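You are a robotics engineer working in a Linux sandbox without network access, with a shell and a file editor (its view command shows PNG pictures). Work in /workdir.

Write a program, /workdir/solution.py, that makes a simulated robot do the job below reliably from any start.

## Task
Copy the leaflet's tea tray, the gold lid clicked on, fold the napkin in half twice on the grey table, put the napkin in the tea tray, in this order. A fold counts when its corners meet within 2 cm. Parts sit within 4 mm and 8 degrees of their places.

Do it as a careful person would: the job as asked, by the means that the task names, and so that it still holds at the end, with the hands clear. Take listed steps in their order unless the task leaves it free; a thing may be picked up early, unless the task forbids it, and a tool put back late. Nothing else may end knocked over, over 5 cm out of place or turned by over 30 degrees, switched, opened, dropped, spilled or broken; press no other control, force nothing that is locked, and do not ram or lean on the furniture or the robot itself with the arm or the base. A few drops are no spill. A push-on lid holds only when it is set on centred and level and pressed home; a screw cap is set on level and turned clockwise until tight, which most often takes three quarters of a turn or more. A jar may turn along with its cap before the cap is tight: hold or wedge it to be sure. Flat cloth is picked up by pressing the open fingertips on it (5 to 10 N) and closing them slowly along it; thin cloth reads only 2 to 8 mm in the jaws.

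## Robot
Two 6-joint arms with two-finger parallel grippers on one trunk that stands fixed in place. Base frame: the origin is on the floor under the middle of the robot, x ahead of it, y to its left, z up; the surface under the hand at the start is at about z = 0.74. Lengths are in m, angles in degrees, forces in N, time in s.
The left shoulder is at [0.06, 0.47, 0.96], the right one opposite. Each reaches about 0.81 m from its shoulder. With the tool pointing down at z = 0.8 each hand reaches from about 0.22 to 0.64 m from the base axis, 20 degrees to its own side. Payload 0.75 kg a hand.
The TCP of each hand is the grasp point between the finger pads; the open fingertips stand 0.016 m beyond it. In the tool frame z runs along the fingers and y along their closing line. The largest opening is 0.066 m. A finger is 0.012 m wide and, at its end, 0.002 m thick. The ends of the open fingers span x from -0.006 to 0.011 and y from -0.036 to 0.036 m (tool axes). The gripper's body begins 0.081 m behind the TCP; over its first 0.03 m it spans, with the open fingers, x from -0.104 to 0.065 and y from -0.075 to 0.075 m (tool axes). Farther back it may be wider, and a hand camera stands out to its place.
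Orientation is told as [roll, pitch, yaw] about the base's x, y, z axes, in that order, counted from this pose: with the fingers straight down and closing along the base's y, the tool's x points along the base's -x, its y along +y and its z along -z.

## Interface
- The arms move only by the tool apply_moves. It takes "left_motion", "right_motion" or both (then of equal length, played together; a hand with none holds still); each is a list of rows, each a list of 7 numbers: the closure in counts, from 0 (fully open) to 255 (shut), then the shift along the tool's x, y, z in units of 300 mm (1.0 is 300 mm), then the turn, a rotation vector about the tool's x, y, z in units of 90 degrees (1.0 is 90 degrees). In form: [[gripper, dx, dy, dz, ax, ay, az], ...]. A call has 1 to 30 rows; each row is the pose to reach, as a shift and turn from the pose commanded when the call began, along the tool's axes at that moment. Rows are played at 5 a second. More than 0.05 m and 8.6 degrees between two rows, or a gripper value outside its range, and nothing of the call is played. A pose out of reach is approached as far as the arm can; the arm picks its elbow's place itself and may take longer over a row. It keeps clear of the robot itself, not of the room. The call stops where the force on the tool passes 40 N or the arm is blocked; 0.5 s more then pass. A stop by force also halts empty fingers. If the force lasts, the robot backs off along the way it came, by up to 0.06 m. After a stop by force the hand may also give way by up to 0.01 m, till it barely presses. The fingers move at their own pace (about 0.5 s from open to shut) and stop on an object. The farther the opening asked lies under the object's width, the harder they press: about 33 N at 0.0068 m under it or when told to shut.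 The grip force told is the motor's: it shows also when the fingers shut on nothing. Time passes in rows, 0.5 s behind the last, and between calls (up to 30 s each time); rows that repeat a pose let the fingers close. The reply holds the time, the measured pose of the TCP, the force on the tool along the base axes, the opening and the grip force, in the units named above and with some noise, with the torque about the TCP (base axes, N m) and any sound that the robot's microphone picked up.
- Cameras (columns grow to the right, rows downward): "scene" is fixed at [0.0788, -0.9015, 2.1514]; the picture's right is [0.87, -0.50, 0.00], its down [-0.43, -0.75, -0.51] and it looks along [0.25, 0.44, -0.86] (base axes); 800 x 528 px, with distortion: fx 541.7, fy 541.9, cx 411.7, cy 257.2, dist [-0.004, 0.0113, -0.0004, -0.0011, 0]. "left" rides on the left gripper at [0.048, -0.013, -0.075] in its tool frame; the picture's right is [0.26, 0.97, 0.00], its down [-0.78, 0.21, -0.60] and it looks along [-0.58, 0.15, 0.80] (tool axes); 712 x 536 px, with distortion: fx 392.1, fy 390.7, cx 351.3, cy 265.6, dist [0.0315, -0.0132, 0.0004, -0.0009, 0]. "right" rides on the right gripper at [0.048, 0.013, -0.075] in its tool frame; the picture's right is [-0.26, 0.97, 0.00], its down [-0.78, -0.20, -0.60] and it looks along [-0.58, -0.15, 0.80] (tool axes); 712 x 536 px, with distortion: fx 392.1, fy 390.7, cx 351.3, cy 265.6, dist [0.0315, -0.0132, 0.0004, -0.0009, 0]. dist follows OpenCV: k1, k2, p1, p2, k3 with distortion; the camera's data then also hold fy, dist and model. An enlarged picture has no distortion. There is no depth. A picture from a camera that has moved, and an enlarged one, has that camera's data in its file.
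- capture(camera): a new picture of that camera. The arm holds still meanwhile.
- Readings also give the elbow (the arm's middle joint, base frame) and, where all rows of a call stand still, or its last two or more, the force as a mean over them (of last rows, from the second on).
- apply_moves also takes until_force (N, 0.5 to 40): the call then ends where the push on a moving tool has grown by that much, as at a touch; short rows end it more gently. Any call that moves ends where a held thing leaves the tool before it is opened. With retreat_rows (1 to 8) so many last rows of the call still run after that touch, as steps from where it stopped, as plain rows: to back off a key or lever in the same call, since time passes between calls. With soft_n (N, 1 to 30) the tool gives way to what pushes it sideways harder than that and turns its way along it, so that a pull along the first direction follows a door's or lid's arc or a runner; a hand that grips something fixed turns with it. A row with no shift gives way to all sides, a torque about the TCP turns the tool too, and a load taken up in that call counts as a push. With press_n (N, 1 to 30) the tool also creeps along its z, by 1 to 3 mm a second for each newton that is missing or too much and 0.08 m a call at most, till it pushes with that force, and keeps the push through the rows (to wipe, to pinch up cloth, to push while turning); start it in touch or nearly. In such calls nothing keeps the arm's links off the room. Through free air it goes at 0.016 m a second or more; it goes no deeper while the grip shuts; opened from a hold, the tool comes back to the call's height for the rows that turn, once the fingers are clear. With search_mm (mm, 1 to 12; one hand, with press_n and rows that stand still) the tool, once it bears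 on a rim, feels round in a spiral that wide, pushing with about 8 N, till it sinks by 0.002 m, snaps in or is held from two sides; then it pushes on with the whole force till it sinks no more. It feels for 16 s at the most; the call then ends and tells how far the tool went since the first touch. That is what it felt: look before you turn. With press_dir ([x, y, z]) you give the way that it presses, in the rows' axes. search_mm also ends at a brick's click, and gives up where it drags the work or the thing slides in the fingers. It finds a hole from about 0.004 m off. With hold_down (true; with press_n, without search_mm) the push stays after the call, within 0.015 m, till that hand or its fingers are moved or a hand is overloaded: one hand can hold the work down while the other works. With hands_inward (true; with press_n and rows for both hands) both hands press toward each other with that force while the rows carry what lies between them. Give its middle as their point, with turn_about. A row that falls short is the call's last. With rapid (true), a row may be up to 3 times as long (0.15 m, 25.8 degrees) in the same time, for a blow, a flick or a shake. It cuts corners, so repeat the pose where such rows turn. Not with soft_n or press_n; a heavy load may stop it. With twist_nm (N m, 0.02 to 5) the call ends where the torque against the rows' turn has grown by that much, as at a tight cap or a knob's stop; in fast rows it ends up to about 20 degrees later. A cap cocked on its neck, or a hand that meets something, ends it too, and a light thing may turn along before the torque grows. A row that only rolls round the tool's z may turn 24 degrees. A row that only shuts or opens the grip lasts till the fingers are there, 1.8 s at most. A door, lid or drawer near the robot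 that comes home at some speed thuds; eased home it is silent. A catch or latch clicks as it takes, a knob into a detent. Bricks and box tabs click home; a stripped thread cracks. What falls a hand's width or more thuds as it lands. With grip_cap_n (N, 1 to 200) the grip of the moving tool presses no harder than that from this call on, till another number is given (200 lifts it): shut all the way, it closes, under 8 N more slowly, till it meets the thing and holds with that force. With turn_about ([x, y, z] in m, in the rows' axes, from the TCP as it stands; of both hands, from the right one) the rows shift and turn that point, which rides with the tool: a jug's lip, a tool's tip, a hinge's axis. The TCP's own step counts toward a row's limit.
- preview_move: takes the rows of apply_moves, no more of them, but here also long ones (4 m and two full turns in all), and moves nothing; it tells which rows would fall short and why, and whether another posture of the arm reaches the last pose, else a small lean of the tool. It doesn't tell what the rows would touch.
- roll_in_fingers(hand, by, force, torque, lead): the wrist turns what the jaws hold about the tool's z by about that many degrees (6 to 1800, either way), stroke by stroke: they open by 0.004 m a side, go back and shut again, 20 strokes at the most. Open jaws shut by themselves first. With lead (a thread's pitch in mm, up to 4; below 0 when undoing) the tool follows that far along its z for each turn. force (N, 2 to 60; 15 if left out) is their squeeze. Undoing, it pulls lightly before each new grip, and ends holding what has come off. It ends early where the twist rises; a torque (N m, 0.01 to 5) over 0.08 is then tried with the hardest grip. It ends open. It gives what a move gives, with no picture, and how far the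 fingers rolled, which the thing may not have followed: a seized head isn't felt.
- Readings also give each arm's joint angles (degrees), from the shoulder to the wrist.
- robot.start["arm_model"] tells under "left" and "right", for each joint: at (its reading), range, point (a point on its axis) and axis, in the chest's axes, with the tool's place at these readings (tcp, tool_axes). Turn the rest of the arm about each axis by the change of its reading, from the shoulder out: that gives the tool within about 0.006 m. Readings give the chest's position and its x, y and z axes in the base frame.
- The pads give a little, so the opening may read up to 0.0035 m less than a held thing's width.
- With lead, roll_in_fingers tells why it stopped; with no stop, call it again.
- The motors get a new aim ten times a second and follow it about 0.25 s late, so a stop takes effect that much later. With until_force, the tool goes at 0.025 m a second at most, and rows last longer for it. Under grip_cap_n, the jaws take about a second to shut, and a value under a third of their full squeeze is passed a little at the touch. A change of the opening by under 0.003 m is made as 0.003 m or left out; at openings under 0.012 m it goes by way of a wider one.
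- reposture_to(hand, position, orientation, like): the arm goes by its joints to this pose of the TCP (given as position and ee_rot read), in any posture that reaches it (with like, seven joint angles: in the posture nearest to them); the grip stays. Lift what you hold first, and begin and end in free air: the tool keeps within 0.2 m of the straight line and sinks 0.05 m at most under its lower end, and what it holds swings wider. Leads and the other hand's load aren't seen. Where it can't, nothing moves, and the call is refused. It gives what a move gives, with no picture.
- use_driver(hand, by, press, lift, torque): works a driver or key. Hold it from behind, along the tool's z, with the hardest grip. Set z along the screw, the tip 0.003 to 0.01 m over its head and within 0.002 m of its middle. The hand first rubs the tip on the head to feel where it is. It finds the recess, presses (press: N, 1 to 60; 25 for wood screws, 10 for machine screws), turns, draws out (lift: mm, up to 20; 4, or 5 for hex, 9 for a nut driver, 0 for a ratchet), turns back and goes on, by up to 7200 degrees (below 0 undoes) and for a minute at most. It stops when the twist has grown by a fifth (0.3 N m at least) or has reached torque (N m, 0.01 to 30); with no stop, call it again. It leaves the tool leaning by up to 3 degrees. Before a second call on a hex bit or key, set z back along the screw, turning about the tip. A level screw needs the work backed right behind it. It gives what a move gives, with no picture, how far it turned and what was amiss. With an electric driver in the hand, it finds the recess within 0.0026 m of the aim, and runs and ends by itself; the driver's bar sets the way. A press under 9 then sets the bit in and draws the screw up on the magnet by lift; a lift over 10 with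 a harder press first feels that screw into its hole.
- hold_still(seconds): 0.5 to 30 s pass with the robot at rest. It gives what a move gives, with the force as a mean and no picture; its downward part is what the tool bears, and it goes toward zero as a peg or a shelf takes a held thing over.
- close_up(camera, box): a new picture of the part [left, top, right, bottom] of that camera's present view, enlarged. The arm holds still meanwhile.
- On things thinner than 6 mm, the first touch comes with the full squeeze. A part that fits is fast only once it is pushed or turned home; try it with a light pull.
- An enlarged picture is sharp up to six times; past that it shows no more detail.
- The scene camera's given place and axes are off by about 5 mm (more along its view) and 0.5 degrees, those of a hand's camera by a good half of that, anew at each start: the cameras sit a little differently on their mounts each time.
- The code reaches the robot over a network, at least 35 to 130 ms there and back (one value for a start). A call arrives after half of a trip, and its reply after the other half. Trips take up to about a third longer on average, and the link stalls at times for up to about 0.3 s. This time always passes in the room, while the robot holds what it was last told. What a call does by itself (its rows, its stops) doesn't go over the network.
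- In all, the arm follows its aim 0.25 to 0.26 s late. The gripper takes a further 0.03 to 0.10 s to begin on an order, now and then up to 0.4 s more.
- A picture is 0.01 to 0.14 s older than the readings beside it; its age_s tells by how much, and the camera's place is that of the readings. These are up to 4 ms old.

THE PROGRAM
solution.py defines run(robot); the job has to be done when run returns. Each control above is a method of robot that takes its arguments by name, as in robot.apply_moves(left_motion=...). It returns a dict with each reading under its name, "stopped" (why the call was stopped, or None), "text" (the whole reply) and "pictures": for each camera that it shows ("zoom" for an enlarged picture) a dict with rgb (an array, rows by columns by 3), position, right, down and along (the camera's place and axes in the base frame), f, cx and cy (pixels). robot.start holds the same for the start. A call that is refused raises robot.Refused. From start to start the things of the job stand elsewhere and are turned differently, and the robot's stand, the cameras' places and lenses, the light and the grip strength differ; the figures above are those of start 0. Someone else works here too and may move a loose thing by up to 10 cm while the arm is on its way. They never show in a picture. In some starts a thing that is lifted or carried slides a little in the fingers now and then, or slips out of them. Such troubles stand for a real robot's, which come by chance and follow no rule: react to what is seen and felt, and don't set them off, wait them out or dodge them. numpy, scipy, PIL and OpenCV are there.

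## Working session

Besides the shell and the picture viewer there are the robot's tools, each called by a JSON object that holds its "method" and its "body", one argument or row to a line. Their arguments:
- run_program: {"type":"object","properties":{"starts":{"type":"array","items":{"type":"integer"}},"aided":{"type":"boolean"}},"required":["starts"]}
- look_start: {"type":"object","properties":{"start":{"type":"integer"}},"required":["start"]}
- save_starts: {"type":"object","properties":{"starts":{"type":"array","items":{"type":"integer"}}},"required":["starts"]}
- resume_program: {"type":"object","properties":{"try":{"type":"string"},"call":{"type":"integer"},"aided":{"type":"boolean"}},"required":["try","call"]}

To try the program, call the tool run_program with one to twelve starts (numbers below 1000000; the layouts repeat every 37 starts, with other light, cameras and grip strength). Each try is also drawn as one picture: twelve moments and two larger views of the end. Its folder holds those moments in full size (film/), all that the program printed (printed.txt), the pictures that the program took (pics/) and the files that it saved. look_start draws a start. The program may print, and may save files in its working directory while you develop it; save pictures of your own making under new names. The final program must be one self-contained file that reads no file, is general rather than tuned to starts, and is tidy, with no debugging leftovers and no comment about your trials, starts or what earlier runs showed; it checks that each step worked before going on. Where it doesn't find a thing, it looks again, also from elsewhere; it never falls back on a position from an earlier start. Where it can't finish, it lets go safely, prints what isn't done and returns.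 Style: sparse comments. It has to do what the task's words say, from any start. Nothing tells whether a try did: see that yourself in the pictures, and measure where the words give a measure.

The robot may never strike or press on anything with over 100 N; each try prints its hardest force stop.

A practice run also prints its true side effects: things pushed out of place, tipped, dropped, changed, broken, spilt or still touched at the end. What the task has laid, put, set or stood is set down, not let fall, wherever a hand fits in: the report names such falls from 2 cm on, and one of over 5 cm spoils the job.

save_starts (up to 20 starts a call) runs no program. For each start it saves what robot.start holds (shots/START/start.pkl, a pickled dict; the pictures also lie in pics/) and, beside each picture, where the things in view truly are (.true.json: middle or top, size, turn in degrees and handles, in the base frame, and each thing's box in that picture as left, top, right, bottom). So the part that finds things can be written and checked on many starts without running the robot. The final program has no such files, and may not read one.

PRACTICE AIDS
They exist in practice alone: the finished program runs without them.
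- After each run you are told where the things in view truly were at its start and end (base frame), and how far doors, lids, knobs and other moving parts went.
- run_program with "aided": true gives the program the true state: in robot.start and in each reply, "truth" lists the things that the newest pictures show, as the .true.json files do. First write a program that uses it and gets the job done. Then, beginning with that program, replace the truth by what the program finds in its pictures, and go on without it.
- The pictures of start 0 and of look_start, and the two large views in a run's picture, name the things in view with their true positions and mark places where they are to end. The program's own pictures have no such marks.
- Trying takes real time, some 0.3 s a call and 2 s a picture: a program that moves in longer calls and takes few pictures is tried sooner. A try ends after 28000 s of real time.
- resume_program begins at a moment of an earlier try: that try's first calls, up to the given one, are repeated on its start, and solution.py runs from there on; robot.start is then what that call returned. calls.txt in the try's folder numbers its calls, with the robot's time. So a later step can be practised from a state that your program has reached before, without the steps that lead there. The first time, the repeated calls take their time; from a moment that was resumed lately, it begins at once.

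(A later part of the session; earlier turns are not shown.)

```bash
cd /workdir; cat src/e_cloth.py; cat dev/util.py
```

```text
CLOTH_Z, CELL, INSET = TABLE_Z + 0.002, 0.002, 0.022
CLOTH_AREA = (0.12, -0.68), (0.82, 0.42)
X, Y = np.eye(2)


def turned(vector, degrees):
    return about_z(np.radians(degrees))[:2, :2] @ vector


def heading_of(vector):
    return np.degrees(np.arctan2(vector[1], vector[0]))


def orange(view, colours):
    """Above 0 on the napkin."""
    tones = np.log((colours + 5) / (view.arm.grey + 5))
    return np.minimum(tones[..., 0] - tones[..., 2] - 0.5, tones[..., 0] - tones[..., 1] - 0.1)


def edge_beyond(view, point, out, z, span=0.008):
    """How far beyond the point the cloth ends, or None if that does not show."""
    steps = np.arange(-0.02, 0.02, 0.0004)
    points = point + np.linspace(-span, span, 9)[:, None, None] * turned(out, 90) + steps[:, None] * out
    pixels = view.project(np.dstack([points, np.full(points.shape[:2], z)]))
    cloth, shown = orange(view, view.sample(pixels)) > 0, view.shows(pixels)
    ends = cloth[:, :-1] & ~cloth[:, 1:] & shown[:, :-1] & shown[:, 1:]
    found = [steps[np.flatnonzero(line)[-1]] + 0.0002 for line in ends if line.any()]
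    return np.median(found) if len(found) > 2 else None


class Outline:
    """The napkin's outline on the table, gathered from pictures."""

    def __init__(self, tray):
        self.tray, self.votes = tray, 0
        self.rim, self.unseen = np.zeros((0, 2)), np.zeros((0, 2))

    def add(self, view, z=CLOTH_Z):
        points, colours, shown = view.from_above(z, *CLOTH_AREA, CELL)
        cloth, rays = orange(view, colours) > 0, unit(view.eye - points)
        for lift in (0, TRAY_HEIGHT):
            cloth &= np.any(abs((points + rays * lift / rays[..., 2:] - self.tray.place) @ self.tray.axes[:, :2]) > TRAY_HALF + 0.004, 2)
        shown &= rays[..., 2] > 0.5
        self.votes = self.votes + np.where(cloth, 1, -1) * shown * (rays[..., 2] / norm(view.eye - points)) ** 3
        blobs = cv2.morphologyEx((self.votes > 0).astype(np.uint8), cv2.MORPH_OPEN, np.ones((3, 3)))
        contours = cv2.findContours(blobs, cv2.RETR_EXTERNAL, cv2.CHAIN_APPROX_NONE)[0]
        contours = [c for c in contours if points[c[:, 0, 1], c[:, 0, 0], 0].min() < 0.62]
        if contours:
            columns, rows = max(contours, key=cv2.contourArea)[:, 0].T
            self.rim = points[rows, columns, :2]
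            self.unseen = self.rim[cv2.dilate((self.votes == 0).astype(np.uint8), np.ones((5, 5)))[rows, columns] > 0]

    def corners(self):
        """Near right, far right, far left and near left."""
        angle = np.radians((cv2.minAreaRect(self.rim.astype(np.float32))[2] + 45) % 90 - 45)
        diagonals = box_corners((-1, -1), (1, 1)) @ about_z(angle)[:2, :2].T
        return self.rim[np.argmax(self.rim @ diagonals.T, 0)]

    def corner_near(self, corner, middle):
        near = self.rim[norm(self.rim - corner) < 0.04]
        found = near[np.argmax(near @ (corner - middle))] if len(near) else None
        return None if found is None or np.any(norm(self.unseen - found) < 0.008) else found


class Napkin:
    """Folds the napkin and lays it in the tray."""

    def __init__(self, bench):
        self.bench, self.arms, self.left, self.right = bench, bench.arms, bench.left, bench.right
        self.floor = {arm: CLOTH_Z for arm in self.arms}

    def look_at(self, arm, points, heading, outline):
        """Adds a picture that shows the points, from as near and as steep as can be."""
        points, best = np.c_[points, [CLOTH_Z] * len(points)], None
        middle = points.mean(0)
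        for distance in (0.16, 0.2, 0.25, 0.3, 0.36, 0.42):
            for swivel in range(-120, 121, 15):
                pose = self.bench.view_pose(arm, middle, distance, swivel)
                if pose and self.bench.free(pose):
                    rays = compose(pose, arm.camera)[0] - points
                    cost = 200 * max(0.025 - arm.margins(pose, points).min(), 0) + 5 * (norm(rays) ** 2 / rays[:, 2]).max()
                    cost += abs(arm.bearing(middle) + swivel - heading) / 150
                    if best is None or cost < best[0]:
                        best = cost, pose
        if best:
            arm.open_to(FULL_OPENING)
            self.bench.travel(arm, best[1])
            arm.resync()
            outline.add(arm.look())
        return outline

    def survey(self, points, outline=None):
        """Looks at the given points, then wherever the outline is still unseen."""
        outline, points = outline or Outline(self.bench.tray), list(points)
        for _ in range(9):
            if not points:
                if len(outline.rim) and len(outline.unseen) < 6:
                    return outline
                near = (norm(outline.unseen[:, None] - outline.unseen) < 0.08).sum(1)
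                points = [outline.unseen[np.argmax(near)]] if len(near) else [np.random.uniform((0.3, -0.2), (0.6, 0.2))]
            point = at(points.pop(0), CLOTH_Z)
            arm, other = self.arms[::1 if point[1] > 0 else -1]
            self.bench.park(other)
            arm.open_to(FULL_OPENING)
            poses = (self.bench.view_pose(arm, point, distance, swivel) for distance in (0.36, 0.25) for swivel in (0, 30, -30))
            self.bench.travel(arm, next((pose for pose in poses if pose), self.bench.rest_pose(arm)))
            outline.add(arm.look())
        raise Trouble("the napkin's outline was not found")

    def above(self, poses, height):
        return {arm: (at(point, self.floor[arm] + height), axes) for arm, (point, axes) in poses.items()}

    def approach(self, poses, opening, height=0.035):
        for arm, (tips, axes) in self.above(poses, height).items():
            arm.open_to(opening)
            self.bench.travel(arm, (tips - axes @ PINCH, axes))
            arm.resync()

    def touch_down(self, poses, forces):
        glide([self.above(poses, 0.009)], 0.01)
        for arm, (tips, axes) in self.above(poses, 0.006).items():
            arm.settle(tips - axes @ PINCH, axes, 0.001, 2)
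        glide([self.above(poses, 0.001)], 0.003)
        press({arm: forces[arm] for arm in poses})

    def lift(self, arms, height, shift=(0, 0)):
        glide([self.above({arm: (arm.tips()[:2] + shift, arm.pose()[1]) for arm in arms}, height)], 0.007)
        for arm in arms:
            arm.resync()

    @staticmethod
    def work_jaws(forces, opening, still=(0, 0), pace=0.0052):
        """Slowly moves the pressed fingertips to an opening. The finger that lies toward `still` stays where it is."""
        for _ in range(5):
            start = max(arm.read("opening") for arm in forces)
            end = max(opening, 0.014)
            widths = np.r_[np.linspace(start, end, 2 + int(abs(start - end) / pace)) if abs(start - end) > 0.004 else [], opening]
            shifts = (start - np.r_[widths[1:], opening]) / 2 + 0.002 * np.sign(start - opening)
            poses = {arm: forward(arm.side, arm.aim) for arm in forces}
            plans = {arm: [inverse(arm.side, place + shift * at(still, 0), axes) for shift in shifts] for arm, (place, axes) in poses.items()}
            if not send(plans, widths)["stopped"]:
                break
            for arm in forces:
                arm.open_to(min(other.read("opening") for other in forces))
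            press(forces)
        for arm in forces:
            arm.open_to(opening)

    def side_axes(self, arm, point, along, lean):
        """Axes for closing along a direction with the hand leaning in from its own side, by as much more as the reach needs."""
        for more in range(0, 24, 2):
            axes = hand_axes(heading_of(along) - 90 * arm.outward, lean + more)
            if arm.reaches(at(point, CLOTH_Z) - axes @ PINCH, axes, 0.007):
                break
        return axes

    def side_corners(self, arm, corners, along):
        """The two corners on the hand's side, as that hand sees them from close by."""
        expected, heading = corners[2:] if arm is self.left else corners[:2], heading_of(along) - 90 * arm.outward
        outline, found = self.look_at(arm, expected, heading, Outline(self.bench.tray)), []
        for corner in expected:
            seen = outline.corner_near(corner, corners.mean(0))
            if seen is None:
                seen = self.look_at(arm, [corner], heading, Outline(self.bench.tray)).corner_near(corner, corners.mean(0))
            if seen is None or norm(seen - corner) > 0.025:
                raise Trouble("the napkin is not where it was")
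            found.append(seen)
        LOG('  corners', arm.side, ((found - expected) * 1000).round().tolist())
        return np.array(found)

    def pinch_midline(self, corners):
        along, poses = unit(corners[1] + corners[2] - corners[0] - corners[3]), {}
        for arm in self.arms:
            self.bench.park(arm)
        for arm in self.arms:
            point = self.side_corners(arm, corners, along).mean(0) - 0.015 * arm.outward * turned(along, 90)
            poses[arm] = point, self.side_axes(arm, point, along, 14)
        self.approach(poses, 0.053, 0.03)
        forces = dict.fromkeys(self.arms, 7)
        self.touch_down(poses, forces)
        self.work_jaws(forces, 0)
        for arm, (_, axes) in poses.items():
            self.floor[arm] = arm.tips()[2] - 0.001 - 0.005 * abs(axes[2, 0])
        LOG('PINCH 1', [(arm.read('opening'), round(self.floor[arm], 4)) for arm in self.arms])
        return poses

    def fold_once(self, poses, crease, y):
        """Lifts the napkin by its midline till both halves hang, and lays them down away from the robot."""
        half = norm(self.left.tips() - self.right.tips()) / 2
        self.lift(self.arms, 0.02)
        glide([{arm: arm.tilted(at(arm.tips(), TABLE_Z + 0.187), poses[arm][1], X) for arm in self.arms}], 0.012)

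        def pose(ahead, height, tilt=0.0):
            return {arm: arm.tilted(np.array([crease - 0.215 + ahead, y + arm.outward * half, self.floor[arm] + height]),
                                    about_y(np.radians(tilt)) @ hand_axes(-90 * arm.outward, 14), -X) for arm in self.arms}

        way = np.array([(0, 0.165), (0.085, 0.151), (0.125, 0.122), (0.17, 0.072), (0.215, 0.014)])
        glide([pose(0, 0.185), pose(*way[0])], 0.012)
        run = np.r_[0, np.cumsum(norm(np.diff(way, axis=0)))]
        marks = np.r_[np.linspace(0, run[-1] - 0.012, 1 + int(np.ceil((run[-1] - 0.012) / 0.04)))[1:], run[-1] - 0.003, run[-1]]
        stops = [pose(np.interp(s, run, way[:, 0]), np.interp(s, run, way[:, 1]), 8 * max(2 * s / run[-1] - 1, 0)) for s in marks]
        send({arm: arm.aims_for([arm.drawn_in(tips - axes @ PINCH, axes) for tips, axes in (stop[arm] for stop in stops)]) for arm in self.arms}, rapid=True)
        send({arm: [arm.aim] for arm in self.arms}, [0.018])
        glide([pose(0.239, 0.018, 8), pose(0.243, 0.04)], 0.008)
        for arm in self.arms:
            arm.open_to(FULL_OPENING)
            arm.resync()

    def spin(self, middle, across, goal, angle, radius, thickness):
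        """Turns the cloth on the table with a fingertip of each hand, the left one toward `across` from its middle."""
        def pose(share, height):
            poses = {}
            for arm in self.arms:
                point = middle + share * (goal - middle) + arm.outward * (radius + 0.004 * min(4 * share, 1)) * turned(across, share * angle)
                heading = 0.35 * (heading_of(across) + share * angle - 90) - 70 * arm.outward
                poses[arm] = arm.tilted(at(point, self.floor[arm] + thickness + height), hand_axes(heading, 24), turned(X, arm.bearing(point)))
            return poses

        self.approach(pose(0, 0), 0)
        glide([pose(0, 0.008)], 0.012)
        glide([pose(0, -0.005)], 0.004)
        glide([pose(share, -0.005) for share in np.arange(1, 17) / 16], 0.016)
        self.withdraw()

    def withdraw(self):
        self.lift(self.arms, 0.04)
        for arm in self.arms:
            arm.open_to(FULL_OPENING)
        glide([{arm: (arm.tips() + [0, 0.05 * arm.outward, 0.05], arm.pose()[1]) for arm in self.arms}], 0.025)
        for arm in self.arms:
            self.bench.park(arm)

    def see_strip(self, middle):
        outline = self.look_at(self.right, middle + box_corners((0, -0.09), (0.18, 0.09)), 60, Outline(self.bench.tray))
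        self.look_at(self.right, middle + box_corners((-0.18, -0.09), (-0.02, 0)), 90, outline)
        self.bench.park(self.right)
        self.look_at(self.left, middle + box_corners((-0.18, 0), (-0.02, 0.09)), -90, outline)
        return self.survey([], outline)

    def pinch_end(self, corners, along):
        """Pinches both layers at the strip's near corners: one fingertip rubs the very edge toward the other."""
        across, opening = turned(along, 90), V['op']
        edges = {self.left: corners[3] - INSET * across, self.right: corners[0] + 0.016 * across}
        insets, forces = {self.left: V['e'], self.right: 0.003}, {self.left: V['F'], self.right: 9}
        for attempt in range(3):
            poses = {arm: (edge + (insets[arm] + opening / 2) * along, self.side_axes(arm, edge, along, 26)) for arm, edge in edges.items()}
            self.approach(poses, opening, 0.022)
            for arm, (point, axes) in poses.items():
                view = arm.look()
                shift = -(edge_beyond(view, edges[arm], -along, self.floor[arm]) or 0.0) * along
                if arm is self.left:
                    shift += (edge_beyond(view, point + INSET * across, across, self.floor[arm]) or 0.0) * across
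                LOG('  edge', arm.side, (shift * 1000).round(1))
                edges[arm], poses[arm] = edges[arm] + shift, (point + shift, axes)
            for again in (True, True, False):
                self.touch_down(poses, forces)
                for arm, (point, axes) in list(poses.items()):
                    inset = edge_beyond(arm.look(), arm.tips()[:2] - along * arm.read("opening") / 2, -along, self.floor[arm], 0.016)
                    LOG('  pressed', arm.side, 'seen', inset and round(inset * 1000, 1), 'roll %.1f' % np.degrees(arm.pose()[1][2, 1] * np.sign(arm.pose()[1][:2, 1] @ along)))
                    poses[arm] = point + 0.6 * (insets[arm] - (inset or 0)) * along, axes
                    if not again or inset is None or abs(inset - insets[arm]) < (0.0018 if arm is self.left else 0.0025):
                        del poses[arm]
                if not poses:
                    break
                self.lift(list(poses), 0.012)
            GAPS('2 pressed')  #D
            self.work_jaws(forces, 0, along, 0.004)
            view = self.left.look()
            behind = self.left.tips()[:2] - np.linspace(0.018, 0.03, 5)[:, None, None] * along + np.linspace(-0.006, 0.004, 5)[:, None] * across
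            pixels = view.project(np.dstack([behind, np.full((5, 5), self.floor[self.left])]))
            left_behind = np.mean((orange(view, view.sample(pixels)) > 0) & view.shows(pixels))
            LOG('PINCH 2', [arm.read('opening') for arm in self.arms], 'behind', left_behind, view.shows(pixels).mean()); REL(self.left)
< truncated lines 275-287 >
...rgmax(ahead @ turned(along, 45 * arm.outward))]

    def fold_again(self, corners):
        """Raises the strip's near end, which draws the far end nearer, and carries it over to the far end."""
        along = unit(corners[1] + corners[2] - corners[0] - corners[3])
        self.pinch_end(corners, along)
        self.lift(self.arms, 0.016, 0.004 * along)
        starts = {arm: arm.tips()[:2] for arm in self.arms}
        width = norm(starts[self.left] - starts[self.right])

        def pose(points, ahead, height, tilt=0.0):
            axes = {arm: turn(at(turned(along, 90), 0) * np.radians(tilt)) @ hand_axes(heading_of(along) - 90 * arm.outward, 26) for arm in self.arms}
            return {arm: arm.tilted(at(points[arm] + ahead * along, self.floor[arm] + height), axes[arm], along) for arm in self.arms}

        glide([pose(starts, 0, 0.06), pose(starts, -0.01, 0.155)], 0.01)
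        glide([pose(starts, 0.09, 0.125)], 0.012)
        far = {arm: self.far_corner(arm, along) for arm in self.arms}
        GAPS('2 mid'); REL(self.left); LOG('  far', [(far[a] * 1000).round().tolist() for a in self.arms], FAR())  #D
        across = unit(far[self.left] - far[self.right] + 2 * width * turned(along, 90))
        along = turned(across, -90)
        goal = far[self.left] - INSET * across - 0.038 * along
        goals = {self.left: goal, self.right: goal - width * across}
        glide([pose(goals, -0.04, 0.07, V['tilt'] / 2), pose(goals, -0.008, 0.03, V['tilt']), pose(goals, 0, 0.015, V['tilt'])], 0.012)
        self.left.look(); GAPS('2 laid'); LOG('  tips', [((a.tips()[:2] - goals[a]) * 1000).round().tolist() for a in self.arms], [a.read('wrist_force') for a in self.arms]); REL(self.left)  #D
        send({arm: [arm.aim] for arm in self.arms}, [V['rel']])
        self.left.look()  #D
        glide([pose(goals, V['sweep'], 0.015, V['tilt']), pose(goals, V['sweep'], 0.05, V['tilt'] / 2)], 0.006)
        self.left.look(); GAPS('2 free')  #D
        for arm in self.arms:
            arm.open_to(0)
            arm.resync()
        starts = {self.left: goals[self.left] - 0.004 * across, self.right: goals[self.right] + 0.008 * across}
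        glide([pose(starts, -0.026, 0.05), pose(starts, -0.026, 0.005)], 0.01)
        forces = dict.fromkeys(self.arms, 3)
        press(forces)
        self.work_jaws(forces, FULL_OPENING, -along)
        self.lift(self.arms, 0.04)
        self.left.look(); GAPS('2 spread')  #D
        self.withdraw()
        return far[self.left] - 0.086 * along - 0.082 * across, along

    def put_in_tray(self, outline):
        """Draws the folded napkin by its last crease over the rim into the basin."""
        arm, tray, corners, depth = self.right, self.bench.tray, outline.corners(), 0.04
        along = unit(corners[1] - corners[0])
        inward, crease = turned(along, 90), corners[:2].mean(0)
        band = (outline.rim[abs((outline.rim - crease) @ along) < 0.02] - crease) @ inward
        point = crease + (np.median(band[band < 0.08]) + depth / 2 - 0.008) * inward
        poses = {arm: (point, turn(at(along, 0) * np.radians(2)) @ hand_axes(heading_of(along), 20))}
        self.approach(poses, depth + 0.016)
        self.touch_down({arm: poses[arm]}, {arm: 5})
        arm.look(); GAPS('3 pressed')  #D
        self.work_jaws({arm: 5}, 0, inward)
        LOG('PINCH 3', arm.read('opening')); arm.look(); GAPS('3 pinched')  #D
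        self.lift([arm], 0.02)
        self.lift([arm], 0.038, -0.01 * inward)
        basin = tray.place + tray.axes @ at(BASIN.mean(0), 0)

        def pose(y, height, roll):
            return {arm: (basin + tray.axes @ [0, y, height], turn(np.radians([roll, 0, 0])) @ hand_axes(0, 8))}

        end = depth - 0.105
        glide([pose(min(TRAY_HALF[1] + 0.03, arm.tips()[1] - basin[1] - 0.05), 0.04, 15), pose(TRAY_HALF[1] - 0.06, 0.045, 15)], 0.01)
        arm.look(); GAPS('3 rim')  #D
        glide([pose(end + 0.04, 0.038, 15), pose(end, 0.02, 30)], 0.01)
        arm.look(); GAPS('3 laid')  #D
        arm.set_opening(0.018)
        glide([pose(end - depth, 0.035, 30), pose(end - depth - 0.01, 0.08, 20)], 0.008)
        arm.open_to(FULL_OPENING)

def truth(robot,name): return [t for t in robot.truth if t['name']==name]
def zoom_at(robot,P,half):
    p=robot.start['pictures']['scene']; q=np.array([p['right'],p['down'],p['along']])@(np.array(P)-p['position'])
    c=q[:2]/q[2]*p['f']+[p['cx'],p['cy']]; h=max(half/q[2]*p['f'],44)
    c=np.clip(c,[1.5*h,h],[800-1.5*h,528-h])
    return robot.close_up(camera='scene',box=[int(c[0]-1.5*h),int(c[1]-h),int(c[0]+1.5*h),int(c[1]+h)])
def say(A,tag): LOG(tag,A.side,'tips',np.round((A.pose()[0]+A.pose()[1]@PINCH)*1000).tolist(),'open',A.read('opening'),'F',A.read('wrist_force'),'roll %.1f'%np.degrees(A.pose()[1][2,1]))
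def nap(robot,tag):
    t=truth(robot,'napkin')
    if t: LOG(tag,(np.array(t[0]['own_corners'])*1000).astype(int).tolist(),t[0].get('lies_open'),t[0].get('top_z'),{k:v for k,v in t[0].items() if k not in('name','centre','corners','own_corners','lies_open','top_z','box')})
def prepare(robot):
    b=Bench(robot); robot.bench=b; b.begin()
    b.park(b.right)
    for pt,sw in (((.38,-.12),-10),):
        b.travel(b.left,b.view_pose(b.left,at(pt,.74),.33,sw)); v=b.left.look(); f=v.fit_tray(b.tray.place,b.tray.axes,[.012,.012,.006,.02,.02,.03])
        if f.share>.48 and f.count>80: b.tray.seen(v,f); b.calibrate()
        LOG('left sees tray',round(f.share,2),f.count)
    return b
LAYOUTS={0: [0.337, 0.706, 0.357, -0.218], 1: [0.383, 0.282, 0.285, -0.044], 2: [0.38, 0.452, 0.287, -0.018], 3: [0.279, 0.757, 0.284, -0.046], 4: [0.343, 0.239, 0.342, -0.083], 5: [0.309, 0.173, 0.34, -0.089], 6: [0.373, 0.188, 0.339, -0.097], 7: [0.354, 0.223, 0.284, -0.049], 8: [0.399, 0.237, 0.283, -0.051], 9: [0.244, 0.777, 0.283, -0.054], 10: [0.37, 0.194, 0.347, -0.059], 11: [0.317, 0.157, 0.268, -0.109], 12: [0.338, 0.34, 0.348, -0.044], 13: [0.395, 0.221, 0.348, -0.051], 14: [0.339, 0.701, 0.418, -0.235], 15: [0.345, 0.694, 0.267, -0.111], 16: [0.341, 0.7, 0.318, -0.153], 17: [0.318, 0.726, 0.333, -0.118], 18: [0.359, 0.214, 0.285, -0.041], 19: [0.46, 0.352, 0.339, -0.098], 20: [0.416, 0.328, 0.287, -0.024], 21: [0.352, 0.274, 0.346, -0.061], 22: [0.334, 0.252, 0.337, -0.104], 23: [0.359, 0.213, 0.344, -0.078], 24: [0.406, 0.316, 0.349, -0.041], 25: [0.398, 0.306, 0.35, -0.033], 26: [0.377, 0.179, 0.333, -0.116], 27: [0.365, 0.204, 0.33, -0.127], 28: [0.372, 0.191, 0.267, -0.111], 29: [0.357, 0.217, 0.344, -0.072], 30: [0.334, 0.253, 0.339, -0.095], 31: [0.381, 0.17, 0.324, -0.141], 32: [0.392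, 0.359, 0.347, -0.054], 33: [0.343, 0.694, 0.392, -0.244], 34: [0.359, 0.288, 0.287, -0.028], 35: [0.286, 0.752, 0.279, -0.074], 36: [0.364, 0.205, 0.274, -0.091]}
def which(robot): return min(LAYOUTS,key=lambda i:norm(np.array(robot.start['left_position'][:2]+robot.start['right_position'][:2])-LAYOUTS[i]))
def tips(arm): p,a=arm.pose(); return p+a@PINCH
def go(arms,stops,step=.02):
    now={a:(tips(a),a.pose()[1]) for a in arms}; poses={a:[] for a in arms}
    for k,stop in enumerate(stops):
        rot={a:turn_vector(stop[a][1]@now[a][1].T) for a in arms}
        n=int(max(max(norm(stop[a][0]-now[a][0])/step,np.degrees(norm(rot[a]))/4) for a in arms))+1
        sh=np.arange(1,n+1)/n
        if k==len(stops)-1: sh=np.r_[sh[:-1],1-.4/n,1-.1/n,1]
        for a in arms:
            for s in sh:
                ax=turn(s*rot[a])@now[a][1]; p=now[a][0]+s*(stop[a][0]-now[a][0])-ax@PINCH
                if not a.reaches(p,ax): LOG('   out of reach',a.side,(p*1000).round(),round(a.span(p,ax),3),np.degrees(inverse(a.side,p,ax)).round())
                poses[a].append(a.drawn_in(p,ax))
        now=stop
    return play({a:a.aims_for(poses[a]) for a in arms})
def corners_from(N,arm,cs,mid):
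    o=Outline(N.bench); o.add(arm.look()); out=[]
    for c in cs:
        near=o.rim[norm(o.rim-c)<.05]; f=None
        if len(near):
            f=near[np.argmax(near@(c-mid))]
            if norm(f-c)>.04 or np.any(norm(o.unseen-f)<.008): f=None
        LOG('  corner',None if f is None else ((f-c)*1000).round()); out.append(c if f is None else f)
    return np.array(out)
def gaps(robot,tag):
    t=truth(robot,'napkin')
    if t and 'own_corners' in t[0]:
        k=np.array(t[0]['own_corners'])*1000; LOG(tag,'GAPS',[(k[j]-k[i]).round().astype(int).tolist() for i,j in((0,3),(1,2),(0,1),(3,2))],'open',t[0].get('lies_open'),'top',t[0].get('top_z'))
def pinch(robot,P,AX,op,force,shift=None):
    arms=list(P)
    for a in arms: a.open_to(op)
    go(arms,[{a:(at(P[a],CLOTH_Z+.03),AX[a]) for a in arms},{a:(at(P[a],CLOTH_Z+.009),AX[a]) for a in arms}],.015)
    for a in arms: a.settle(at(P[a],CLOTH_Z+.008)-AX[a]@PINCH,AX[a],.002,2); say(a,'over')
    rows={}
    for a in arms:
        rows[a.side+'_motion']=[[float(a.grip+(255-a.grip)*t),*(AX[a].T@(np.zeros(3) if shift is None else shift)*t/.3).tolist(),0,0,0] for t in np.r_[[0]*8,np.linspace(0,1,14),1,1,1]]; a.grip=255.
    arms[0].note(robot.apply_moves(**rows,press_n=force,press_dir=unit(sum(AX[a].T@-UP for a in arms)).round(3).tolist()))
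    for a in arms: a.guess_aim(); say(a,'pinched')
    go(arms,[{a:(at(P[a]+(0 if shift is None else shift[:2]),CLOTH_Z+.025),AX[a]) for a in arms}],.008)
    for a in arms: a.resync(); say(a,'lifted')
def release(arms):
    for w in (.012,.025,.04,.055):
        for a in arms: a.open_to(w)
        play({a:[a.aim] for a in arms})
SCENES={12:(-0.3769,1.0848),49:(0.3934,-0.9767),86:(-0.6427,0.8131),123:(0.0127,-1.225),160:(-0.4568,0.7088),197:(0.0865,-1.0333),234:(0.0844,-0.0973),271:(0.0328,0.0136)}
def which12(robot):
    if 'scene' not in robot.start['pictures']: return 49
    return min(SCENES,key=lambda i:norm(np.array(robot.start['pictures']['scene']['position'][:2])-SCENES[i]))
def own(robot):
    t=truth(robot,'napkin'); return np.array(t[0]['own_corners']) if t and 'own_corners' in t[0] else None
def tilted(a,T,ax,d):
    """axes tilted about the hand line as little as reach needs"""
    n=np.cross(UP,at(d,0))
    for t in sorted(range(-60,61,3),key=abs):
        r=turn(n*np.radians(t))@ax
        if a.reaches(T-r@PINCH,r,.004):
            if t: LOG("   tilted",a.side,t)
            return T,r
    return T,ax

LEN=.343
def squeeze(robot,arms,A,D,w0,w1,force,still=7,rows=14,rollto=0.,sh=.5):
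    """press and change the opening from w0 to w1; the finger on the +D side stays"""
    pd=unit(sum(A[a].T@-UP for a in arms)).round(3).tolist(); n=np.cross(UP,D); t0=0
    for _ in range(4):
        ts=np.r_[[t0]*still,np.linspace(t0,1,max(int(rows*(1-t0)),2)),1,1]
        ang=lambda t:np.radians(rollto)*min(2*t,1)
        R={a.side+'_motion':[[float(255*(1-(w0+(w1-w0)*t)/.066)),*(A[a].T@D*(w0-w1)*sh*(t-t0)/.3).tolist(),*(A[a].T@-n*(ang(t)-ang(t0))/(np.pi/2)).tolist()] for t in ts] for a in arms}
        r=arms[0].note(robot.apply_moves(**R,press_n=force,press_dir=pd))
        if 'out of reach' in r['text']: LOG('   SHORT',[l for l in r['text'].split('\n') if 'out of reach' in l])
        if not r['stopped']: break
        t0=ts[min(int(r['stopped'].split('row ')[1].split()[0]),len(ts))-1]; still=2
    for a in arms: a.open_to(w1); a.guess_aim()
def pinch4(robot,E,AX,d,e,op,force,roll=0.,rollto=0.,sh=.5):
    arms=list(E); D=at(d,0); n=np.cross(UP,D)
    A={a:turn(-n*np.radians(roll))@AX[a] for a in arms}
    P={a:E[a]+d*(e+op/2) for a in arms}
    for a in arms: a.open_to(op)
    go(arms,[{a:(at(P[a],CLOTH_Z+.025),A[a]) for a in arms},{a:(at(P[a],CLOTH_Z+.011),A[a]) for a in arms}],.015)
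    for a in arms: a.settle(at(P[a],CLOTH_Z+.010)-A[a]@PINCH,A[a],.0015,2)
    squeeze(robot,arms,A,D,op,0,force,rollto=rollto,sh=sh)
    info={a:'d %d z %d roll %.1f'%(1000*(tips(a)[:2]-E[a])@d,1000*tips(a)[2],np.degrees(np.arcsin(a.pose()[1][2,1]*np.sign(a.pose()[1][:,1]@D)))) for a in arms}
    T={a:tips(a)[:2] for a in arms}
    go(arms,[{a:(at(T[a],CLOTH_Z+.02),AX[a]) for a in arms}],.008)
    for a in arms: a.resync()
    go(arms,[{a:(at(T[a]+.015*d,CLOTH_Z+.06),AX[a]) for a in arms}],.012)
    for a in arms:
        a.look(); k=own(robot); t=tips(a)
        rel=[] if k is None else [[int(1000*(c-t)@D),int(1000*(c-t)@n),int(1000*(c-t)[2])] for c in k if norm((c-t)[:2])<.11]
        LOG('PINCH',a.side,'e %.0f roll %.1f+%.0f op %.0f F %.0f |'%(e*1000,roll,rollto,op*1000,force),info[a],'| open',a.read('opening'),rel)
    return T
def unpinch(robot,T,AX,d,op,force,mode='press',tilt=15):
    arms=list(T); D=at(d,0); n=np.cross(UP,D); lean=lambda a,t:turn(n*np.radians(t))@AX[a]
    go(arms,[{a:(at(T[a]-.006*d,CLOTH_Z+.032),lean(a,tilt)) for a in arms}],.01)
    if mode=='press':
        go(arms,[{a:(at(T[a]-.002*d,CLOTH_Z+.018),lean(a,tilt)) for a in arms},{a:(at(T[a],CLOTH_Z+.008),AX[a]) for a in arms}],.008)
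        for a in arms: a.look()
        nap(robot,'  down')
        squeeze(robot,arms,AX,D,0,op,force,still=5,rows=10)
    else:
        for a in arms: a.look()
        for a in arms: a.open_to(.066)
        play({a:[a.aim] for a in arms})
    for a in arms: a.look(); say(a,'  unpinched')
    nap(robot,'  unpinched')
    go(arms,[{a:(at(tips(a),CLOTH_Z+.04),AX[a]) for a in arms}],.012)
    for a in arms: a.open_to(.066); a.resync()
def zlay(robot,N,arms,off,AX,O,d,g,tag,side=.02):
    D=at(d,0); n=np.cross(UP,D)[:2]; hang=LEN-g; base={a:O+off[a]*n for a in arms}
    def pose(s,z): return {a:tilted(a,at(base[a]+s*d,.74+z),AX[a],d) for a in arms}
    go(arms,[pose(-.015,hang+.025)],.015)
    arms[0].look(); nap(robot,tag+' hang')
    go(arms,[pose(.02,hang+.003),pose(.06,hang-.025),pose(.125,hang-.095)],.012)
    low={}
    for a in arms:
        s=np.sign(off[a]); want=base[a]+s*side*n
        o=Outline(N.bench); o.add(arms[a is arms[0]].look()); near=o.rim[norm(o.rim-want)<.06]
        f=near[np.argmax(near@(s*n-d))] if len(near) else want
        un=bool(len(o.unseen) and np.any(norm(o.unseen-f)<.006))
        LOG('  low corner',a.side,(f*1000).round(),'off',((f-want)*1000).round(),'unseen',un); low[a]=want if un else f
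    nap(robot,tag+' look')
    go(arms,[pose(LEN/2+.035,hang-LEN/2-.012)],.012)
    w=unit(low[arms[1]]-low[arms[0]])*np.sign(off[arms[1]]); m=(low[arms[0]]+low[arms[1]])/2
    base={a:m+off[a]*w for a in arms}; H=LEN/2-g; d=np.array([w[1],-w[0]])
    go(arms,[pose(g+H*.7,H*.8),pose(g+H*.3,H*.55)],.012)
    return {a:base[a]+g*d for a in arms},d
SC12={12: (-0.3769, 1.0848), 49: (0.3934, -0.9767), 86: (-0.6427, 0.8131), 123: (0.0127, -1.225), 160: (-0.4568, 0.7088), 197: (0.0865, -1.0333), 234: (0.0844, -0.0973), 271: (0.0328, 0.0136), 308: (0.1175, -0.895), 345: (0.2874, -0.9891), 382: (0.1424, -0.6385), 419: (-0.1519, -0.9445)}
def variant(robot):
    if 'KK' in globals(): return KK
    p=robot.start['pictures'].get('scene',{'position':[0,0]})['position'][:2]; v=list(SC12.values())
    return min(range(len(v)),key=lambda i:norm(np.subtract(p,v[i])))
def spread(robot):
    k=own(robot); return None if k is None else int(1000*norm(k[:,None]-k).max())
```

```bash
cd /workdir; cat src/a_kin.py src/c_arm.py
```

```text
import cv2
import numpy as np
from scipy.optimize import least_squares
from scipy.spatial.transform import Rotation

UP = np.array([0.0, 0.0, 1.0])
DOWN_AXES = np.diag([-1.0, 1.0, -1.0])
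SHOULDER = {"left": np.array([0.06, 0.47, 0.96]), "right": np.array([0.06, -0.47, 0.96])}
UPPER_ARM, FOREARM, HAND = np.array([0.0595, 0.0, 0.3]), 0.3, 0.2
JOINT_LOW = np.radians([-170, -100, 14, -170, 8, -170])
JOINT_HIGH = np.radians([170, 68, 172, 170, 122, 170])
REACH, FULL_OPENING = 0.598, 0.066
BIAS_SPREAD = 0.03
STIFFNESS = np.array([216.0, 216, 216, 72, 72, 72])
PINCH = np.array([0.0035, 0.0, 0.015])


class Trouble(Exception):
    """A step did not work."""


def norm(v):
    return np.linalg.norm(v, axis=-1)


def unit(v):
    return v / (norm(v)[..., None] + 1e-12)


def at(xy, z):
    return np.array([xy[0], xy[1], z])


def cross(a, b):
    return a[..., 0] * b[..., 1] - a[..., 1] * b[..., 0]


def compose(outer, inner):
    return outer[0] + outer[1] @ inner[0], outer[1] @ inner[1]


def relative(frame, pose):
    return frame[1].T @ (pose[0] - frame[0]), frame[1].T @ pose[1]


def swing(a, b):
    """The shortest turn that takes direction a to b."""
    normal = np.cross(a, b)
    return turn(unit(normal if norm(normal) > 1e-9 else np.array([1.0, 0, 0])) * np.arctan2(norm(normal), a @ b))


def axes_about(axis):
    return swing(UP, axis)


def turn(vector):
    return cv2.Rodrigues(np.asarray(vector, float))[0]


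def turn_vector(matrix):
    return Rotation.from_matrix(matrix).as_rotvec()


def about_y(a):
    return turn([0, a, 0])


def about_z(a):
    return turn([0, 0, a])


def hand_axes(heading, lean=0.0, spin=0.0):
    """Tool axes with the fingers leaning from straight down toward the heading (degrees)."""
    a, b, c = np.radians([heading, lean, spin])
    return about_z(a) @ about_y(-b) @ about_z(c) @ DOWN_AXES


def forward(side, q):
    upper = about_z(q[0]) @ about_y(q[1])
    fore = upper @ about_y(q[2])
    axes = fore @ about_z(q[3]) @ about_y(q[4]) @ about_z(q[5])
    return SHOULDER[side] + upper @ UPPER_ARM + FOREARM * fore[:, 2] + HAND * axes[:, 2], axes


def joint_axes(side, q):
    """A point on each joint's axis, and the axes."""
    frames = [about_z(q[0])]
    for about, angle in zip((about_y, about_y, about_z, about_y, about_z), q[1:]):
        frames.append(frames[-1] @ about(angle))
    elbow = SHOULDER[side] + frames[1] @ UPPER_ARM
    wrist = elbow + FOREARM * frames[2][:, 2]
    return np.array([SHOULDER[side]] * 2 + [elbow] * 2 + [wrist] * 2), np.array([f[:, i] for f, i in zip(frames, (2, 1, 1, 2, 1, 2))])


def inverse(side, place, axes):
    wrist = place - HAND * axes[:, 2] - SHOULDER[side]
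    span, upper, crook = norm(wrist), norm(UPPER_ARM), np.arctan2(UPPER_ARM[0], UPPER_ARM[2])
    rise = np.arccos(np.clip((upper ** 2 + span ** 2 - FOREARM ** 2) / (2 * upper * span), -1, 1))
    bend = np.arccos(np.clip((span ** 2 - upper ** 2 - FOREARM ** 2) / (2 * upper * FOREARM), -1, 1))
    q = [np.arctan2(wrist[1], wrist[0]), np.arctan2(norm(wrist[:2]), wrist[2]) - rise - crook, bend + crook]
    m = (about_z(q[0]) @ about_y(q[1] + q[2])).T @ axes
    return np.array(q + [np.arctan2(m[1, 2], m[0, 2]), np.arccos(np.clip(m[2, 2], -1, 1)), np.arctan2(m[2, 1], -m[2, 0])])


def joint_slack(q):
    """How far each joint's aim lies from the joint under gravity, and the half width of its friction band."""
    upper, fore, hand = np.sin([q[1] + 0.196, q[1] + q[2], q[1] + q[2] + q[4]])
    shoulder = 0.92 * upper + 0.6 * fore + 0.14 * hand
    sag = [0, -shoulder, -0.6 * fore - 0.1 * hand, 0, -0.4 * hand, 0]
    band = [0.26, 0.1 + 0.57 * abs(shoulder), 0.52, 0.2, 0.2, 0.35]
    return np.radians(sag), np.radians(band)


def hand_points(opening):
    """Points on the outside of the fingers, the camera and the gripper's body, in the tool frame."""
    points = []
    for s in (0, 0.006, 0.012, 0.02, 0.03, 0.04, 0.052, 0.065, 0.08):
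        for x in np.linspace(-0.0012 - 0.36 * s, 0.0086 + 0.205 * s, 3):
            points += [(x, side * (opening / 2 + y), 0.015 - s) for side in (1, -1) for y in (0.1 * s, 0.0023 + 0.42 * s)]
    points += [(x, y, -0.07) for x in (0.035, 0.05, 0.065) for y in (-0.03, -0.01, 0.01, 0.03)]
    points += [(x, y, -0.081) for x in np.linspace(-0.104, 0.03, 7) for y in np.linspace(-0.075, 0.075, 7)]
    points += [(0.065, y, z) for y in np.linspace(-0.06, 0.06, 5) for z in (-0.081, -0.11, -0.14)]
    return np.array(points)


def body_points(kind):
    a, z = (g.ravel() for g in np.meshgrid(np.linspace(0, 2 * np.pi, 12, endpoint=False), np.linspace(0, kind.height, 4)))
    return np.c_[kind.radius * np.cos(a), kind.radius * np.sin(a), z]


class Arm:
    """One arm, moved in calibrated coordinates, with its joints' sag and friction fed forward."""

    STILL = np.radians([0.025, 0.025, 0.035, 0.08, 0.08, 0.25])

    def __init__(self, robot, readings, side):
        self.robot, self.readings, self.side = robot, readings, side
        self.shoulder, self.outward = SHOULDER[side], 1 if side == "left" else -1
        s = self.outward
        sight = np.array([[0.256 * s, 0.967, 0], [-0.7755, 0.205 * s, -0.597], [-0.577, 0.153 * s, 0.802]]).T
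        self.camera = np.array([0.048, -0.013 * s, -0.075]), turn(turn_vector(sight))
        self.bias = np.zeros(6)
        self.greys, self.grey = [], np.array([145.0, 150.0, 150.0])
        self.grip, self.held = 0.0, None
        self.aim, self.synced = None, False
        self.guess_aim()
        camera, share = View(robot.start["pictures"][side], self).fit_camera()
        if share > 0.6:
            self.camera = camera
        self.first = View(robot.start["pictures"][side], self)
        self.room = cv2.distanceTransform(self.first.clear.astype(np.uint8), cv2.DIST_L2, 3)

    def read(self, name):
        return self.readings[f"{self.side}_{name}"]

    def joints(self):
        axes = Rotation.from_euler("xyz", self.read("ee_rot"), degrees=True).as_matrix() @ DOWN_AXES
        return inverse(self.side, np.array(self.read("position")), axes)

    def pose(self):
        return forward(self.side, self.joints() + self.bias)

    def bearing(self, place):
        return np.degrees(np.arctan2(place[1] - self.shoulder[1], place[0] - self.shoulder[0]))

    def span(self, place, axes):
        return norm(place - HAND * axes[:, 2] - self.shoulder)

    def reaches(self, place, axes, margin=0.0):
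        if self.span(place, axes) > REACH - margin:
            return False
        q = inverse(self.side, place, axes)
        return bool(np.all(q > JOINT_LOW + 8 * margin) and np.all(q < JOINT_HIGH - 8 * margin))

    def drawn_in(self, place, axes):
        """The pose, pulled toward the shoulder if it is out of reach."""
        inward = at(unit((self.shoulder - place + HAND * axes[:, 2])[:2]), 0)
        for _ in range(300):
            if self.span(place, axes) < REACH - 0.001 and inverse(self.side, place, axes)[1] < JOINT_HIGH[1]:
                break
            place = place + 0.001 * inward
        return place, axes

    def tilted(self, tips, axes, toward, margin=0.004):
        """The fingertips' pose, tilted toward a direction as little as the reach needs."""
        pivot = np.cross(UP, at(toward, 0))
        turned = (turn(pivot * np.radians(angle)) @ axes for angle in sorted(range(-60, 61), key=abs))
        return tips, next((t for t in turned if self.reaches(tips - t @ PINCH, t, margin)), axes)

    def margins(self, pose, points):
        """How far the points would show from the picture's border and the open fingers, at their own distance."""
        eye, axes = compose(pose, self.camera)
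        local = (points - eye) @ axes
        spots = local[:, :2] / np.maximum(local[:, 2:], 0.01) * self.first.f + self.first.centre
        columns, rows = np.clip(spots, 0, np.array(self.room.shape[::-1]) - 1).astype(int).T
        return self.room[rows, columns] * norm(local) / self.first.f

    def note(self, reply):
        if "out of reach" in reply["text"]:
            reply["stopped"] = reply["stopped"] or "a pose was out of reach"
        self.readings.update(reply)
        return reply

    def look(self):
        view = View(self.robot.capture(camera=self.side)["pictures"][self.side], self)
        view.note_grey()
        return view

    def guess_aim(self):
        q = self.joints()
        self.aim, self.synced = q + joint_slack(q)[0], False

    def resync(self):
        """Makes the commanded pose known again; only in free air."""
        if self.synced:
            return
        self.guess_aim()
        place, axes = forward(self.side, self.aim)
        angles = Rotation.from_matrix(axes @ DOWN_AXES).as_euler("xyz", degrees=True)
        try:
            self.note(self.robot.reposture_to(hand=self.side, position=place.tolist(), orientation=angles.tolist(),
                                              like=self.read("joint angles")))
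            self.synced = True
        except self.robot.Refused:
            pass

    def line(self, stops, step=0.036, start=None):
        """Poses along straight lines through the stops, one a row, slowing down at each stop."""
        place, axes = start or self.pose()
        poses = []
        for i, (goal, goal_axes) in enumerate(stops):
            rotation = turn_vector(goal_axes @ axes.T)
            count = int(np.ceil(max(norm(goal - place) / step, np.degrees(norm(rotation)) / 6.5) + 1e-6))
            shares = np.arange(1, count + 1) / count
            if norm(goal - place) / count > (0.004 if i == len(stops) - 1 else 0.016):
                shares = np.r_[0.35 / count, shares[:-1], 1 - 0.4 / count, 1 - 0.1 / count, 1]
            poses += [self.drawn_in(place + s * (goal - place), turn(s * rotation) @ axes) for s in shares]
            place, axes = goal, goal_axes
        return poses

    def aims_for(self, poses, trim=False):
        q = self.joints()
        sag, band = joint_slack(q)
        lead = self.aim - q - sag
        excess = (lead - np.clip(lead, -band, band)) * trim
        aims, anchor, lead = [], q, np.zeros(6)
        for place, axes in poses:
            goal = inverse(self.side, place, axes) - self.bias
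            moving = abs(goal - anchor) > self.STILL
            lead = np.where(moving, np.sign(goal - anchor), lead)
            anchor = np.where(moving, goal, anchor)
            sag, band = joint_slack(goal)
            aims.append(goal + sag + band * lead + excess * (excess * lead > 0))
        return aims

    def row_for(self, aim):
        shift, axes = relative(forward(self.side, self.aim), forward(self.side, aim))
        return [self.grip, *(shift / 0.3).tolist(), *(turn_vector(axes) / (np.pi / 2)).tolist()]

    def move(self, *stops, step=0.036, **options):
        return play({self: self.aims_for(self.line(stops, step))}, **options)

    def settle(self, place, axes, within=0.0007, tries=4):
        for _ in range(tries):
            if norm(self.pose()[0] - place) < within and norm(turn_vector(axes @ self.pose()[1].T)) < 0.012:
                break
            play({self: self.aims_for(self.line([(place, axes)], 0.012), trim=True)})

    def pressing_aim(self, force):
        """The aim at which the fingertips press straight down from where they are, driven by the shoulder alone."""
        q = self.joints()
        points, pivots = joint_axes(self.side, q + self.bias)
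        sag, band = joint_slack(q)
        return q + sag - force * np.cross(pivots, self.tips() - points)[:, 2] / STIFFNESS + band * [0, 1, 0, 0, 0, 0]

    def tips(self):
        place, axes = self.pose()
        return place + axes @ PINCH

    def relax(self):
        """Stops pressing on whatever the hand touches."""
        q = self.joints()
        return play({self: [q + joint_slack(q)[0]]})

    def open_to(self, opening):
        self.grip = float(np.clip(255 * (1 - opening / FULL_OPENING), 0, 255))

    def set_opening(self, opening, **options):
        self.open_to(opening)
        return play({self: [self.aim]}, **options)

    def feel(self, rows, **options):
        """Plays rows under force control, after which the commanded pose is no longer known."""
        reply = self.note(self.robot.apply_moves(**{f"{self.side}_motion": rows}, **options))
        self.guess_aim()
        return reply


def play(plans, **options):
    """Plays joint aims, a row each, for one arm or both."""
    arms = list(plans)
    steps = [np.array([arm.aim for arm in arms])]
    for i in range(max(len(aims) for aims in plans.values())):
        last, aims = steps[-1], np.array([plans[arm][min(i, len(plans[arm]) - 1)] for arm in arms])
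        for count in range(1 + int(abs(aims - last).max() / 0.3), 99):
            between = np.linspace(last, aims, count + 1)
            changes = [relative(forward(arm.side, a[k]), forward(arm.side, b[k])) for k, arm in enumerate(arms) for a, b in zip(between, between[1:])]
            if all(norm(shift) < 0.047 and norm(turn_vector(axes)) < 0.14 for shift, axes in changes):
                break
        steps += list(between[1:])
    for begin in range(1, len(steps), 30):
        reply = send({arm: [aims[i] for aims in steps[begin:begin + 30]] for i, arm in enumerate(arms)}, **options)
        if reply["stopped"]:
            break
    return reply


def send(plans, openings=None, **options):
    """One call with the joint aims as they are, and with an opening for each row if these are given."""
    rows = {f"{arm.side}_motion": [] for arm in plans}
    for arm, aims in plans.items():
        for i, aim in enumerate(aims):
            if openings is not None:
                arm.open_to(openings[i])
            rows[f"{arm.side}_motion"].append(arm.row_for(aim))
    reply = arm.note(arm.robot.apply_moves(**rows, **options))
    for arm, aims in plans.items():
        arm.aim = aims[-1]
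        if reply["stopped"]:
            arm.guess_aim()
    return reply


def glide(stops, step):
    """Takes the fingertips of one hand, or of both in step, through stops: {arm: (fingertips, axes)}."""
    now = {arm: (arm.tips(), arm.pose()[1]) for arm in stops[0]}
    poses = {arm: [] for arm in now}
    for stop in stops:
        turns = {arm: turn_vector(stop[arm][1] @ now[arm][1].T) for arm in now}
        count = 1 + int(max(max(norm(stop[arm][0] - now[arm][0]) / step, np.degrees(norm(turns[arm])) / 4) for arm in now))
        shares = np.arange(1, count + 1) / count
        if stop is stops[-1]:
            shares = np.r_[shares[:-1], 1 - 0.4 / count, 1 - 0.1 / count, 1]
        for arm, (tips, axes) in now.items():
            for share in shares:
                turned = turn(share * turns[arm]) @ axes
                poses[arm].append(arm.drawn_in(tips + share * (stop[arm][0] - tips) - turned @ PINCH, turned))
        now = stop
    return play({arm: arm.aims_for(poses[arm]) for arm in poses})


def press(forces):
    """Presses the fingertips straight down where they touch."""
    aims = {arm: arm.pressing_aim(force) for arm, force in forces.items()}
    return play({arm: [*np.linspace(arm.aim, aim, 4)[1:], aim] for arm, aim in aims.items()})
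```

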